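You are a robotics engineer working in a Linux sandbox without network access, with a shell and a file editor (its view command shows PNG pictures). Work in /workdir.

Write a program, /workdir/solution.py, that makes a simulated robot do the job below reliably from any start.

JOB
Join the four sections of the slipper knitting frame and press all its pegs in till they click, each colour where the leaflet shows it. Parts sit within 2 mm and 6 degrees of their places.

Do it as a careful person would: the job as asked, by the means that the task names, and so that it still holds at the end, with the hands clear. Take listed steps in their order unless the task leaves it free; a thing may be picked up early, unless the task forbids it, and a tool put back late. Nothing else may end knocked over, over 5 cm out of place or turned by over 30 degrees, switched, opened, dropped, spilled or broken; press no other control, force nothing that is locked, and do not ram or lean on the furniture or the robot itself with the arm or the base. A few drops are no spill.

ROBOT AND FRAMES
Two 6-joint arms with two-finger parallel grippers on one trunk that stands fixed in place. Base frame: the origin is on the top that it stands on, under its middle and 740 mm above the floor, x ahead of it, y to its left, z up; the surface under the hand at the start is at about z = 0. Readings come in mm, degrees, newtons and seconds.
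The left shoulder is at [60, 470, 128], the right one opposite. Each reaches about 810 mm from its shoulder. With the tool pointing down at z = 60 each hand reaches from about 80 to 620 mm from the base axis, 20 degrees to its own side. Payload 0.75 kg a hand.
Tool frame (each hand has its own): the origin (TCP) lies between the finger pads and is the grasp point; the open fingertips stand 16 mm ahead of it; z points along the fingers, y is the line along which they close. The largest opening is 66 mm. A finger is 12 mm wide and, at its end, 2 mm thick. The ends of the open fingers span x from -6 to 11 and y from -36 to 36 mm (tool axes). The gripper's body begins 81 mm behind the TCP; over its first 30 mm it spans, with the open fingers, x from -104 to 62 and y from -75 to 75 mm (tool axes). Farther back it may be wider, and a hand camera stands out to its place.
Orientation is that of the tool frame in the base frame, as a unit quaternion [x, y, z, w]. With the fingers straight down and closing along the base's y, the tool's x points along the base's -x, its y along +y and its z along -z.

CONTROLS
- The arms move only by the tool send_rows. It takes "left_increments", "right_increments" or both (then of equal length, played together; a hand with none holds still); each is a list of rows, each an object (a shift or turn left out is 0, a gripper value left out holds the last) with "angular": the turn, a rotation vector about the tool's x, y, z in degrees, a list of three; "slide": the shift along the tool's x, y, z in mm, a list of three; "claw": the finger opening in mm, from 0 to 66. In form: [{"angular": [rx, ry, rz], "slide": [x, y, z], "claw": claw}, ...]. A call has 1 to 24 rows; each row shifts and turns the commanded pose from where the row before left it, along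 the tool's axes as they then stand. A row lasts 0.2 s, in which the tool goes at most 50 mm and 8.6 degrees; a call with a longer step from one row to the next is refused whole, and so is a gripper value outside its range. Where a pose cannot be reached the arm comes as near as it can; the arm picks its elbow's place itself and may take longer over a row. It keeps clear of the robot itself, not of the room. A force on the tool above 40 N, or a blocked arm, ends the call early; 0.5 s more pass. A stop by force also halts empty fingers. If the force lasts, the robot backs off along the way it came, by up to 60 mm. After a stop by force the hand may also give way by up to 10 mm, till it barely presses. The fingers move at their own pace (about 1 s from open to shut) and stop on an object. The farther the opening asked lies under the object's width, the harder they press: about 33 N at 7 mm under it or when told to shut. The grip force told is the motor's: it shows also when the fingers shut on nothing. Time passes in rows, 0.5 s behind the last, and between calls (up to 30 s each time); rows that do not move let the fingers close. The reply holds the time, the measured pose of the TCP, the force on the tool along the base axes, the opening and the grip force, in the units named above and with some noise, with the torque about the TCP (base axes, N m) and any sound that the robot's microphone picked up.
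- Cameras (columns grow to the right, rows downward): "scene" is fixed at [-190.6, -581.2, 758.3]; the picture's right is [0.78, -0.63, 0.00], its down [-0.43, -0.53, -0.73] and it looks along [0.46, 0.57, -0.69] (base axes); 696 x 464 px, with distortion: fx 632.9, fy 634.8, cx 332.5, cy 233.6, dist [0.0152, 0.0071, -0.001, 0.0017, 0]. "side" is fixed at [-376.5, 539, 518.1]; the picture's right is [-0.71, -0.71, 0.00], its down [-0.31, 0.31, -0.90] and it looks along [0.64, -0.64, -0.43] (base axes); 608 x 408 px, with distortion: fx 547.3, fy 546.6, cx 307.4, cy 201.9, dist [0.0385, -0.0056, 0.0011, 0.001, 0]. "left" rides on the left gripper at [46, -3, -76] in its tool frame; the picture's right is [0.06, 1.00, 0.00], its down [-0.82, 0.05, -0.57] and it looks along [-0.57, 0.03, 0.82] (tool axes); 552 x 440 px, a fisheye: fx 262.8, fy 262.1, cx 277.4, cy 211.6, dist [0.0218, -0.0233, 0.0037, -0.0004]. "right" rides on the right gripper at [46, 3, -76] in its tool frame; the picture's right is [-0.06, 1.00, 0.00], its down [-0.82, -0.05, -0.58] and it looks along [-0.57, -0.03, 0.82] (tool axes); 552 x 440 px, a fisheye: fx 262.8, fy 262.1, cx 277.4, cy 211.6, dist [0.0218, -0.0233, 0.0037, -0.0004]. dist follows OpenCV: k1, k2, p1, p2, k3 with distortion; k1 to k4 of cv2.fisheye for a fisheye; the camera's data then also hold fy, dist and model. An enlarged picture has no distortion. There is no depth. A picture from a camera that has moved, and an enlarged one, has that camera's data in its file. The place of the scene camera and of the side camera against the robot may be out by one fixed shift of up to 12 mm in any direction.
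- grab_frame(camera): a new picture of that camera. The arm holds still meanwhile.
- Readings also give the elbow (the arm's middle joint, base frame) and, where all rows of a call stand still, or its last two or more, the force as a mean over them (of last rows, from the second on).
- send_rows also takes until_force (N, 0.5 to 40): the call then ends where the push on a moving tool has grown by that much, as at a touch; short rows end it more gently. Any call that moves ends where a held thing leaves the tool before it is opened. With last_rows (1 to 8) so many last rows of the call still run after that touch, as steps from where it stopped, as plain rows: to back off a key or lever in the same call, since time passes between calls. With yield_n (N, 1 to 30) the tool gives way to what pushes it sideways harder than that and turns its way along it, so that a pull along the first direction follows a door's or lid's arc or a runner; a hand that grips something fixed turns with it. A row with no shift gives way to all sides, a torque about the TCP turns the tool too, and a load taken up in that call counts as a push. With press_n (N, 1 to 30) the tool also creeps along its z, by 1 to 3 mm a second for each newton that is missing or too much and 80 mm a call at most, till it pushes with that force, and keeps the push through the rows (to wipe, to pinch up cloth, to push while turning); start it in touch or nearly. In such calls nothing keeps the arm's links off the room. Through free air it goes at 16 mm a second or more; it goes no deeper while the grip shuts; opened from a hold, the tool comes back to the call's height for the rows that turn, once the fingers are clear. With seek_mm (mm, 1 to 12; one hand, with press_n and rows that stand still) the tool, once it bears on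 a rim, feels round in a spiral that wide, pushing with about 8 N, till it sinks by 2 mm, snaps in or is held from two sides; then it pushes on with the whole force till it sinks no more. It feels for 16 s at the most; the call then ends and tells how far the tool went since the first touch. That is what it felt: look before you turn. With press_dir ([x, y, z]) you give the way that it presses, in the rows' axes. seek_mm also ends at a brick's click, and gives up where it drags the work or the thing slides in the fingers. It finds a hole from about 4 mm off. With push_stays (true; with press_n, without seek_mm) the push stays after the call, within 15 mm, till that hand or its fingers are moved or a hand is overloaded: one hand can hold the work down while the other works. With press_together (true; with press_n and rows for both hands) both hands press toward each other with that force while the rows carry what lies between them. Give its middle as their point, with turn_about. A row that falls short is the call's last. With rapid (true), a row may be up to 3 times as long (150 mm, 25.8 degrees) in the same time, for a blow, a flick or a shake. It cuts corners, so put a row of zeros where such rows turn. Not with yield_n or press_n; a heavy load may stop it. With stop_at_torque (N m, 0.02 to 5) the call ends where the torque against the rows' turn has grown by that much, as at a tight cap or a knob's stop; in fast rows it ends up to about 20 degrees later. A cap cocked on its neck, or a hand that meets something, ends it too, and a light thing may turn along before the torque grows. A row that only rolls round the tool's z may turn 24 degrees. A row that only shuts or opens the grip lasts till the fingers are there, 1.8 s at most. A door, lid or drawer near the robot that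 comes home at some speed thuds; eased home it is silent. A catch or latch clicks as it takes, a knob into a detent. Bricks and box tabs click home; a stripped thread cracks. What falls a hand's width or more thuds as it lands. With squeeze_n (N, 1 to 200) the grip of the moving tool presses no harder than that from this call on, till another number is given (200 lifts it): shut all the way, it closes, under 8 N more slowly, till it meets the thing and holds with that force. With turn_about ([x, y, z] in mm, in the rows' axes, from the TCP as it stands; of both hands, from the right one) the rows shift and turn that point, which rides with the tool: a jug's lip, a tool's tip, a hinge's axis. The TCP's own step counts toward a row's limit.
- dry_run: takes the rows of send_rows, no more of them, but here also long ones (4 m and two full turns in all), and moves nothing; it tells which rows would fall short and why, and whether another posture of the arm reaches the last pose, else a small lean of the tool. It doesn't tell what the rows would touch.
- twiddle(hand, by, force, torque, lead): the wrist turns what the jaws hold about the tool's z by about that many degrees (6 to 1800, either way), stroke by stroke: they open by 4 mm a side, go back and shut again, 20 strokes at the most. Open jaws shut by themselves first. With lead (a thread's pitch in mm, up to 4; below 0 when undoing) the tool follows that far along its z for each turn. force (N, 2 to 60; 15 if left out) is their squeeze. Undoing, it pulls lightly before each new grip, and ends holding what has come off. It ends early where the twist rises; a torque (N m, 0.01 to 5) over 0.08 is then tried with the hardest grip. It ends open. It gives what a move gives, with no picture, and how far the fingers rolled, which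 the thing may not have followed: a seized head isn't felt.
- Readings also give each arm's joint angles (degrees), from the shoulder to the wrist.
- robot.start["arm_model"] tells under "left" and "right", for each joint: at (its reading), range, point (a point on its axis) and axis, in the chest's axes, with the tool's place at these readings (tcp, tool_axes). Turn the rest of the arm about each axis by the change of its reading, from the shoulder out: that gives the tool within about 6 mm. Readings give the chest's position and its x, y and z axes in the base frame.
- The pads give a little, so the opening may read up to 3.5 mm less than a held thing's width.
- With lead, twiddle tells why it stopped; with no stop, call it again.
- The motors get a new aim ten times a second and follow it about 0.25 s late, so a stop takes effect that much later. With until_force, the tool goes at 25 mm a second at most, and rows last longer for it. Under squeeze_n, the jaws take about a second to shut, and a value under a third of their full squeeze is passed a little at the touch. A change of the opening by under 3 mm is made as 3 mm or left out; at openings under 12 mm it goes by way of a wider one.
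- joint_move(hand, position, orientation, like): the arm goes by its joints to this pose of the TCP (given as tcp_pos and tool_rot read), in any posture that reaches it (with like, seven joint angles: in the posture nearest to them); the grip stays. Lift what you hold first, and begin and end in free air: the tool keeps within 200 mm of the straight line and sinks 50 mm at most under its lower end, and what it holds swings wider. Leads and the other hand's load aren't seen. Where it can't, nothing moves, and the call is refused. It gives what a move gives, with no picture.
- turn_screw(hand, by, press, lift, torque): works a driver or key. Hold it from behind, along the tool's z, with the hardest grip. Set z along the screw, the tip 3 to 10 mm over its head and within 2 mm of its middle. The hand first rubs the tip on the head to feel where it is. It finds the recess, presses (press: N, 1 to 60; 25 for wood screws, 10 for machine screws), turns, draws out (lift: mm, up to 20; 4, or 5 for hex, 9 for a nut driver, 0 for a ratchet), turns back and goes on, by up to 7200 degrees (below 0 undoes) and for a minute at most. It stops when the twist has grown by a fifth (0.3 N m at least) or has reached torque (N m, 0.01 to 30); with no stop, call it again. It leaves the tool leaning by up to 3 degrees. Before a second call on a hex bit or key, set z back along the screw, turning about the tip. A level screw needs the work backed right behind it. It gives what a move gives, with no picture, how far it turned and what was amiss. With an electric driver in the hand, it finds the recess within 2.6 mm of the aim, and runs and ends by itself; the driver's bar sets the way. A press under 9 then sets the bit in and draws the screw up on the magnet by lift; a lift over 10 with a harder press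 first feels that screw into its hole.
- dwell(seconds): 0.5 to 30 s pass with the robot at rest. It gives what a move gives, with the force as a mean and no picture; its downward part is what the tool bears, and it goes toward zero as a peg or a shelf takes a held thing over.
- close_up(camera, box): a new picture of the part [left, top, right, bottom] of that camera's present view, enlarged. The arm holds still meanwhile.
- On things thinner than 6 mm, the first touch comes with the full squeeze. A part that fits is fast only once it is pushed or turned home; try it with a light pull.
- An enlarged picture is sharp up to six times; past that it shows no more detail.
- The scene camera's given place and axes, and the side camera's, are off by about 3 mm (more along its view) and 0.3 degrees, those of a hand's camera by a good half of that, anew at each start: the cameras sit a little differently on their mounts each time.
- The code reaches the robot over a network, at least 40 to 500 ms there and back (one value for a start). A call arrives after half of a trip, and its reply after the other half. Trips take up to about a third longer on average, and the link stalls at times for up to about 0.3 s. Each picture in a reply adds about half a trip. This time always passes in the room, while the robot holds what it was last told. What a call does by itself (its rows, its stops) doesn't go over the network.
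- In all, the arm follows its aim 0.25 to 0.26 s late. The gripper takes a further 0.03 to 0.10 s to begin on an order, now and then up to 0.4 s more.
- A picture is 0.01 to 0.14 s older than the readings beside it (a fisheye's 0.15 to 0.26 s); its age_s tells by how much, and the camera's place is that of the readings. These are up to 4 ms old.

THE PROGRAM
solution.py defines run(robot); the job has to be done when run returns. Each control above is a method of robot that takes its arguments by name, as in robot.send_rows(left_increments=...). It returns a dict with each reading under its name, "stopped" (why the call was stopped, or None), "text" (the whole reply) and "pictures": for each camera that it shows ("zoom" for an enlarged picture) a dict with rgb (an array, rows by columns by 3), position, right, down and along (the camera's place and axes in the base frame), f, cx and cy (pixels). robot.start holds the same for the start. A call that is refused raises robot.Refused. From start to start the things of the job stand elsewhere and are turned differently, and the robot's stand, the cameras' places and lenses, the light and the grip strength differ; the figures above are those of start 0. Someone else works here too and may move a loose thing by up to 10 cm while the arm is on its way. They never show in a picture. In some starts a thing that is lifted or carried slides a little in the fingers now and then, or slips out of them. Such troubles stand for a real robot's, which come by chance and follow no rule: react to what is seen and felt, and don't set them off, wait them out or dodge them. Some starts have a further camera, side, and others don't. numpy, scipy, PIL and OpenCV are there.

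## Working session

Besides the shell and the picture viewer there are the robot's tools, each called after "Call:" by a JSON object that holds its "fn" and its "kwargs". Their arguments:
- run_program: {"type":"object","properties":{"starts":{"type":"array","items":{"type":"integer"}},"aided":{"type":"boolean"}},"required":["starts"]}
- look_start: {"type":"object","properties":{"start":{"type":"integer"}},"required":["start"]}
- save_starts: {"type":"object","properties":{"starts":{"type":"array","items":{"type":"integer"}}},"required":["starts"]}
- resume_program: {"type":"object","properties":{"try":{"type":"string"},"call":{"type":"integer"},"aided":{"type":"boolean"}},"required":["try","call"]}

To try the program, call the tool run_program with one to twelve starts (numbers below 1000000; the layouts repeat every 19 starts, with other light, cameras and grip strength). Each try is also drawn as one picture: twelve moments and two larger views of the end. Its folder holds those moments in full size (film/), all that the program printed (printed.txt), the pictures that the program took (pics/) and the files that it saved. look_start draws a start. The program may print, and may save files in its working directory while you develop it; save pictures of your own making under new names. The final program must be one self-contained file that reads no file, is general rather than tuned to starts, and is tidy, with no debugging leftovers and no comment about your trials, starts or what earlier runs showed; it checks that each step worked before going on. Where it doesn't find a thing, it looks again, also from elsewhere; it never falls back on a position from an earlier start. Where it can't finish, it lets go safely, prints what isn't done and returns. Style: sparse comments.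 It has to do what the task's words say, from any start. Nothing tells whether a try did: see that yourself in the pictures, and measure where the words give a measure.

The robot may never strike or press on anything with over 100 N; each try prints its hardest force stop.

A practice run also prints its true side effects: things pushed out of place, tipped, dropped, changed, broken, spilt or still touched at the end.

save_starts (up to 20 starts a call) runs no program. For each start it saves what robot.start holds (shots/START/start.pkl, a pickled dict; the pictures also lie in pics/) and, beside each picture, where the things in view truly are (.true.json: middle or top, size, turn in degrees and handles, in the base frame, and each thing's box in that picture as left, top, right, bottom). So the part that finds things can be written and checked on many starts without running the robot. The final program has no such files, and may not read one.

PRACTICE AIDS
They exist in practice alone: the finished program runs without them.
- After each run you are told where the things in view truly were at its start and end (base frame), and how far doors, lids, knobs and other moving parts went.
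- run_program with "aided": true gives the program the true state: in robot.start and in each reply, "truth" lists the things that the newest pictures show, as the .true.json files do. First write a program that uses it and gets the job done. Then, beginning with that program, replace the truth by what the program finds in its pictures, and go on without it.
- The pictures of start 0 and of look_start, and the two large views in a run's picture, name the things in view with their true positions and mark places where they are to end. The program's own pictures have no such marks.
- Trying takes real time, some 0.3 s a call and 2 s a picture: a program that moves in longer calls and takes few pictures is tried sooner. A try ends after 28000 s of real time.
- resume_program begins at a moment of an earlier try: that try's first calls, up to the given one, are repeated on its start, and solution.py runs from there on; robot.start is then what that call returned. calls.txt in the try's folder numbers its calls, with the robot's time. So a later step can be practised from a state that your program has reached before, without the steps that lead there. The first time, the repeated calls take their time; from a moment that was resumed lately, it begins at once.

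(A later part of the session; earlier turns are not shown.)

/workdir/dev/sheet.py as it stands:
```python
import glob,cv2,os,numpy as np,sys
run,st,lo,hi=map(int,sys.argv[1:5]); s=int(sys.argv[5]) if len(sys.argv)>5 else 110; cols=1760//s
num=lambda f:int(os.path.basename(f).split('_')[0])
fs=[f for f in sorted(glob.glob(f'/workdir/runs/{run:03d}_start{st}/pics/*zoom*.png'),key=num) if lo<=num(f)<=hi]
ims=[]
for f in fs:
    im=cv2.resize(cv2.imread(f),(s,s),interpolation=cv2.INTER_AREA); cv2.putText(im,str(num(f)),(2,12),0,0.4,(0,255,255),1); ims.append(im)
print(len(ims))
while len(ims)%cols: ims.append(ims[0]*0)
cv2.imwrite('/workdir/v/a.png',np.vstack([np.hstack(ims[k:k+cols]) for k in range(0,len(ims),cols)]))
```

View /workdir/v/b.png

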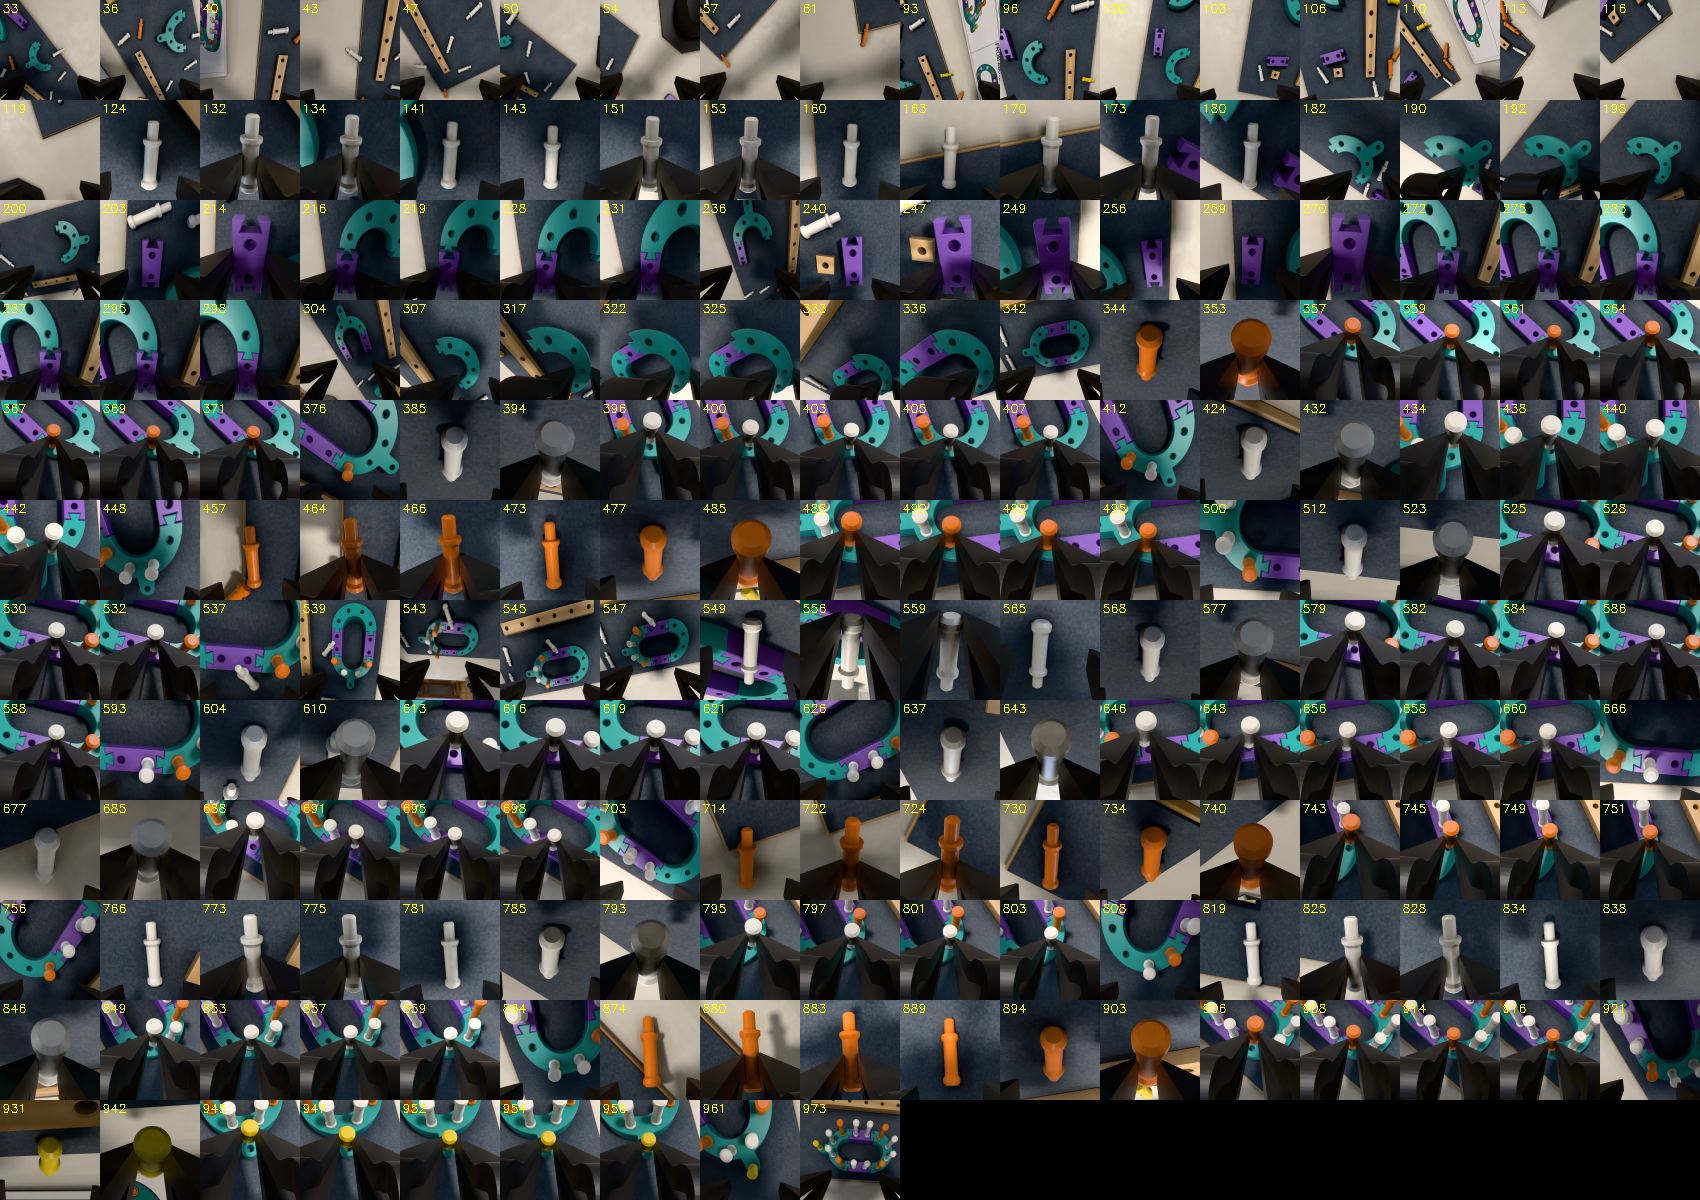

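View /workdir/v/a.png

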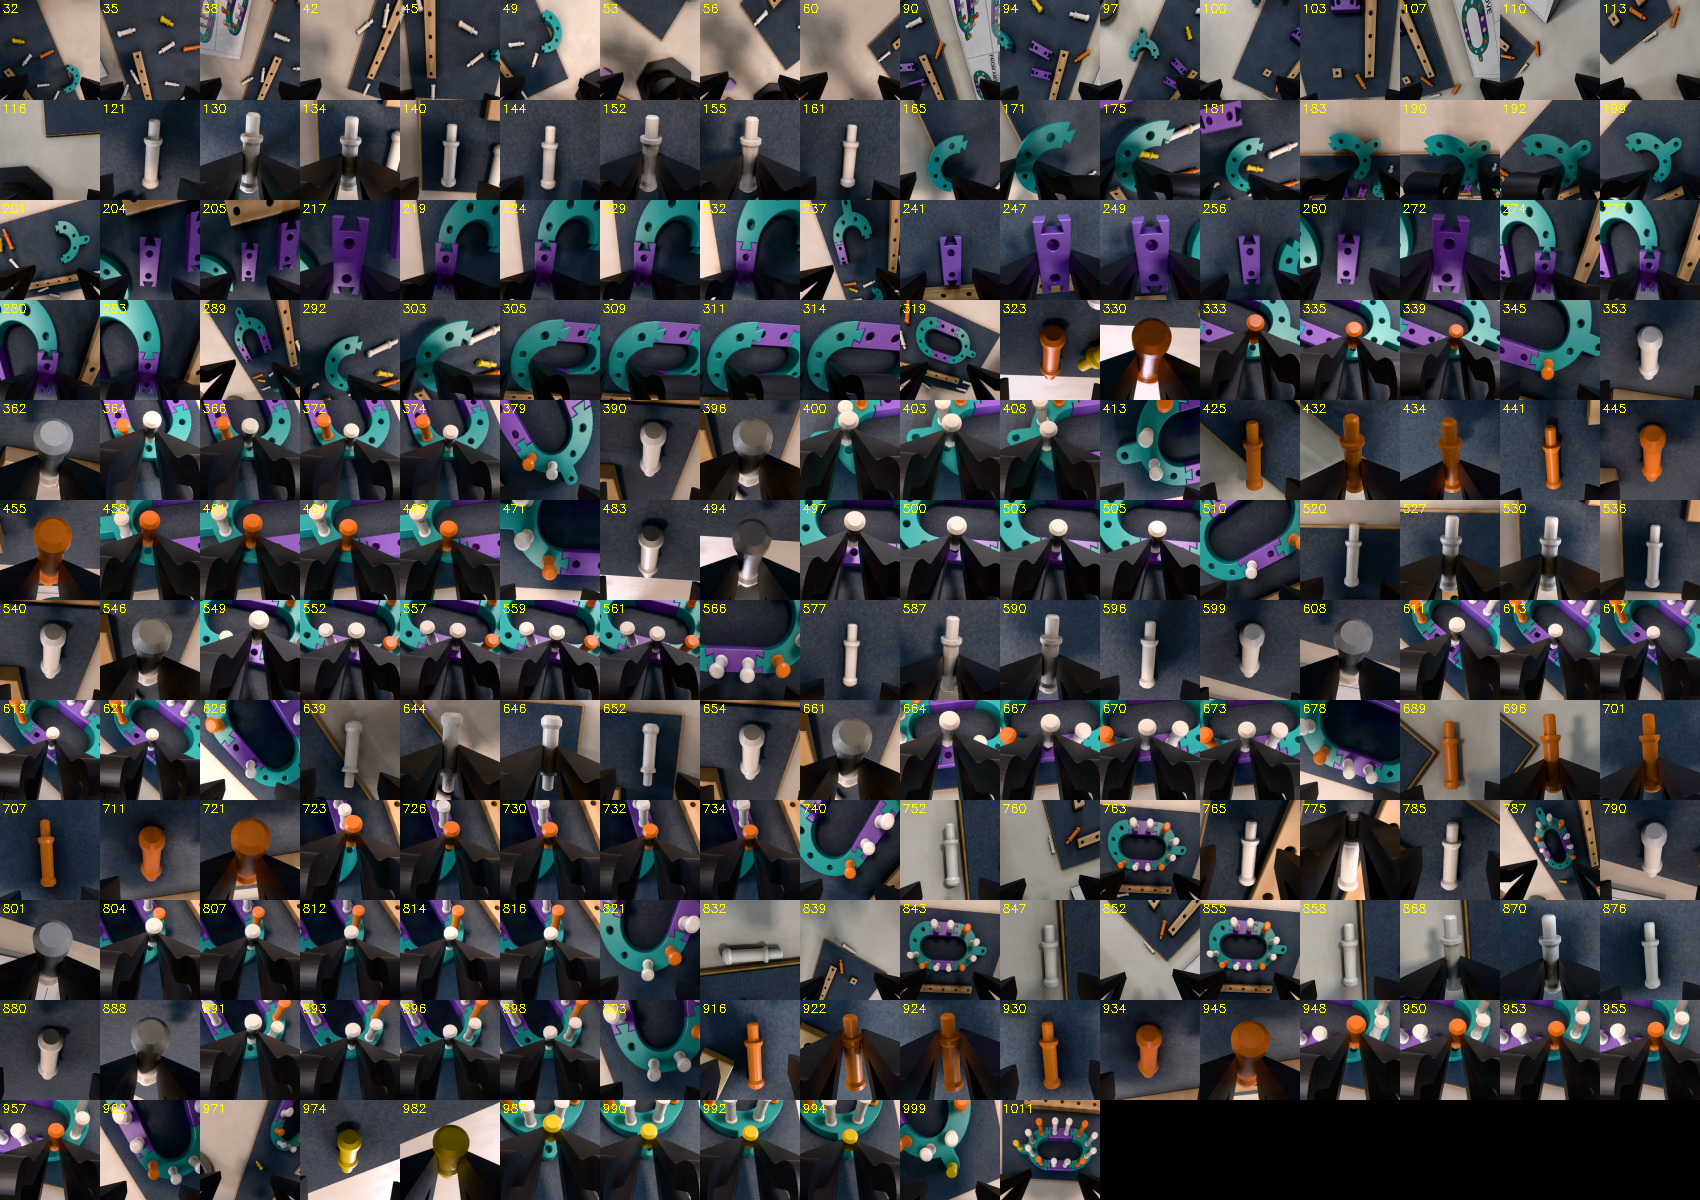

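```bash
cd /workdir && python dev/sheet.py 29 89 115 480 125; cmp solution.py ck/solution_028.py && cmp solution.py runs/031_start93/solution.py && echo same; grep -n "open(\|import\|truth\|savez\|imwrite\|print(" solution.py; grep -n "#" solution.py | grep -v -- "-----" | cut -c1-150
```

```text
86
same
6:from contextlib import suppress
7:from copy import copy
8:from functools import lru_cache
9:from itertools import product
10:from operator import itemgetter
12:import cv2
13:import numpy as np
14:from scipy.optimize import linprog
1621:def footprint(site, margin):
1625:def in_footprint(site, points, margin):
1635:    reach = np.linalg.norm(footprint(site, -10) - arm.shoulder[:2], axis=1)
1664:            if not in_footprint(site, racks, 12):
1665:                cost = 6 * sum(bother * in_footprint(site, solid, 20) for solid, bother in solids)
1677:        blocks = [footprint(self.site, 18)] + ([] if self.bumped is None else [box(45, 45) + self.bumped[:2]])
1718:            parts = [p for p in self.loose() if p.kind != but and in_footprint(self.site, p.solid(), margin)]
2144:                print('Setback:', trouble)
2182:    print(f'Not done: {undone}.' if undone else 'The frame is joined and all its pegs are home.')
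587:    # Base pose, joint offsets, joint flex per N m, camera mount.
1608:# The leaflet's order: each section's seat against the lugged end, then (section, hole) and colour.
2054:            # Drawing a peg out of its hole would lift the section, so it is left there.
2156:            # The far holes come first, so that the hand need not reach over pegs.
```

View /workdir/v/a.png

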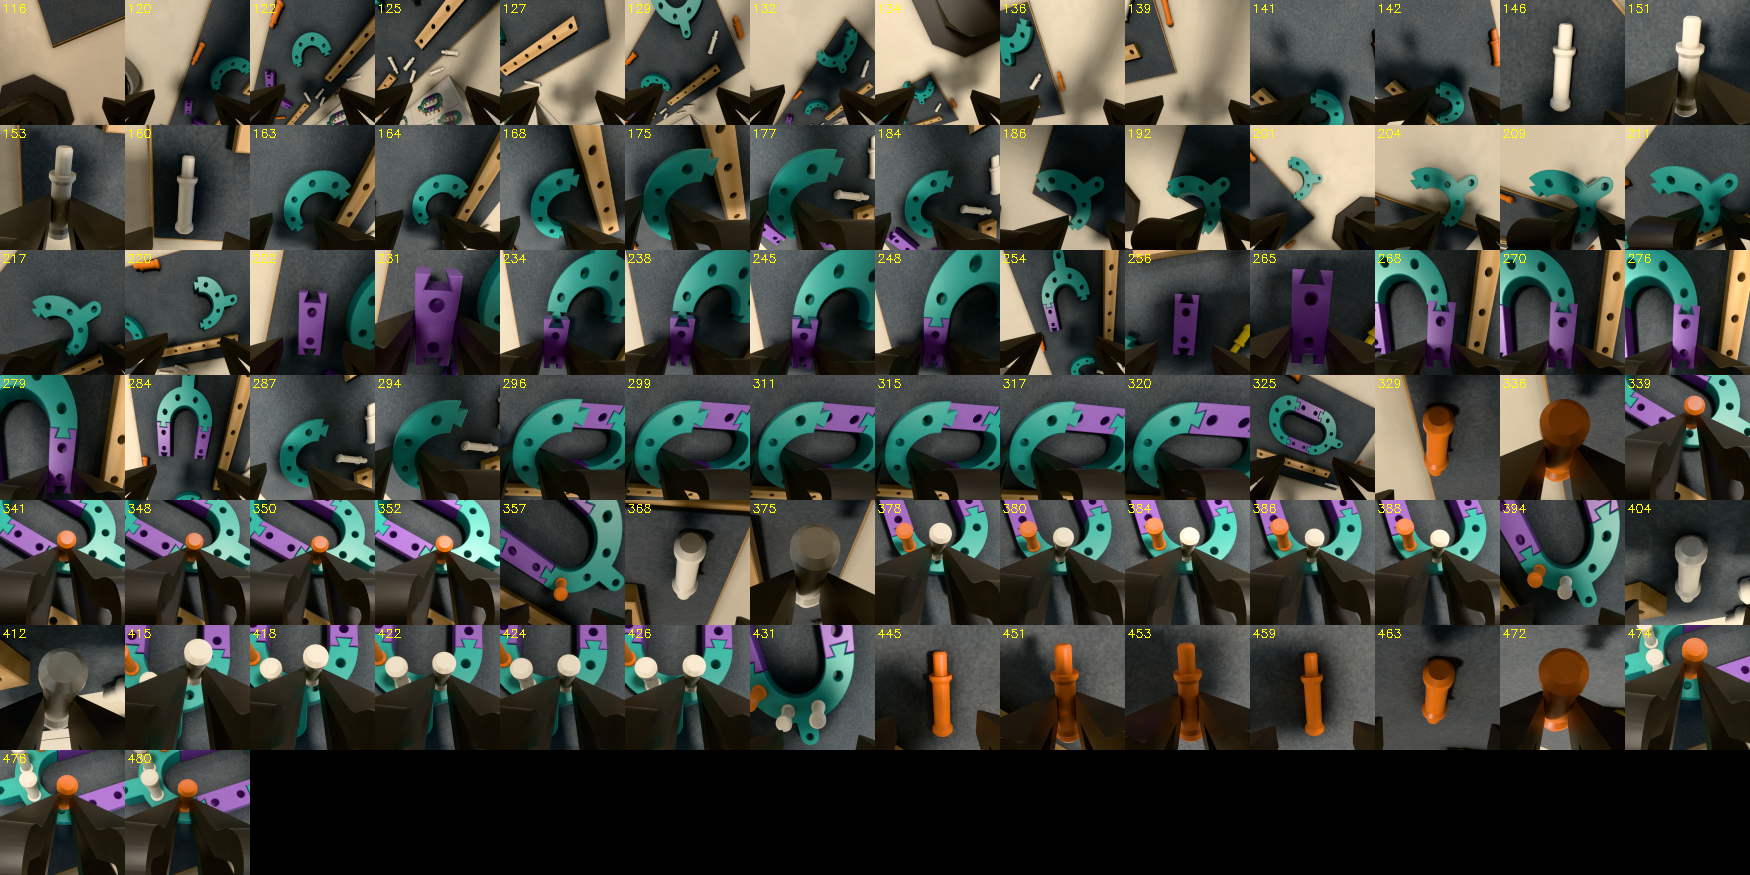

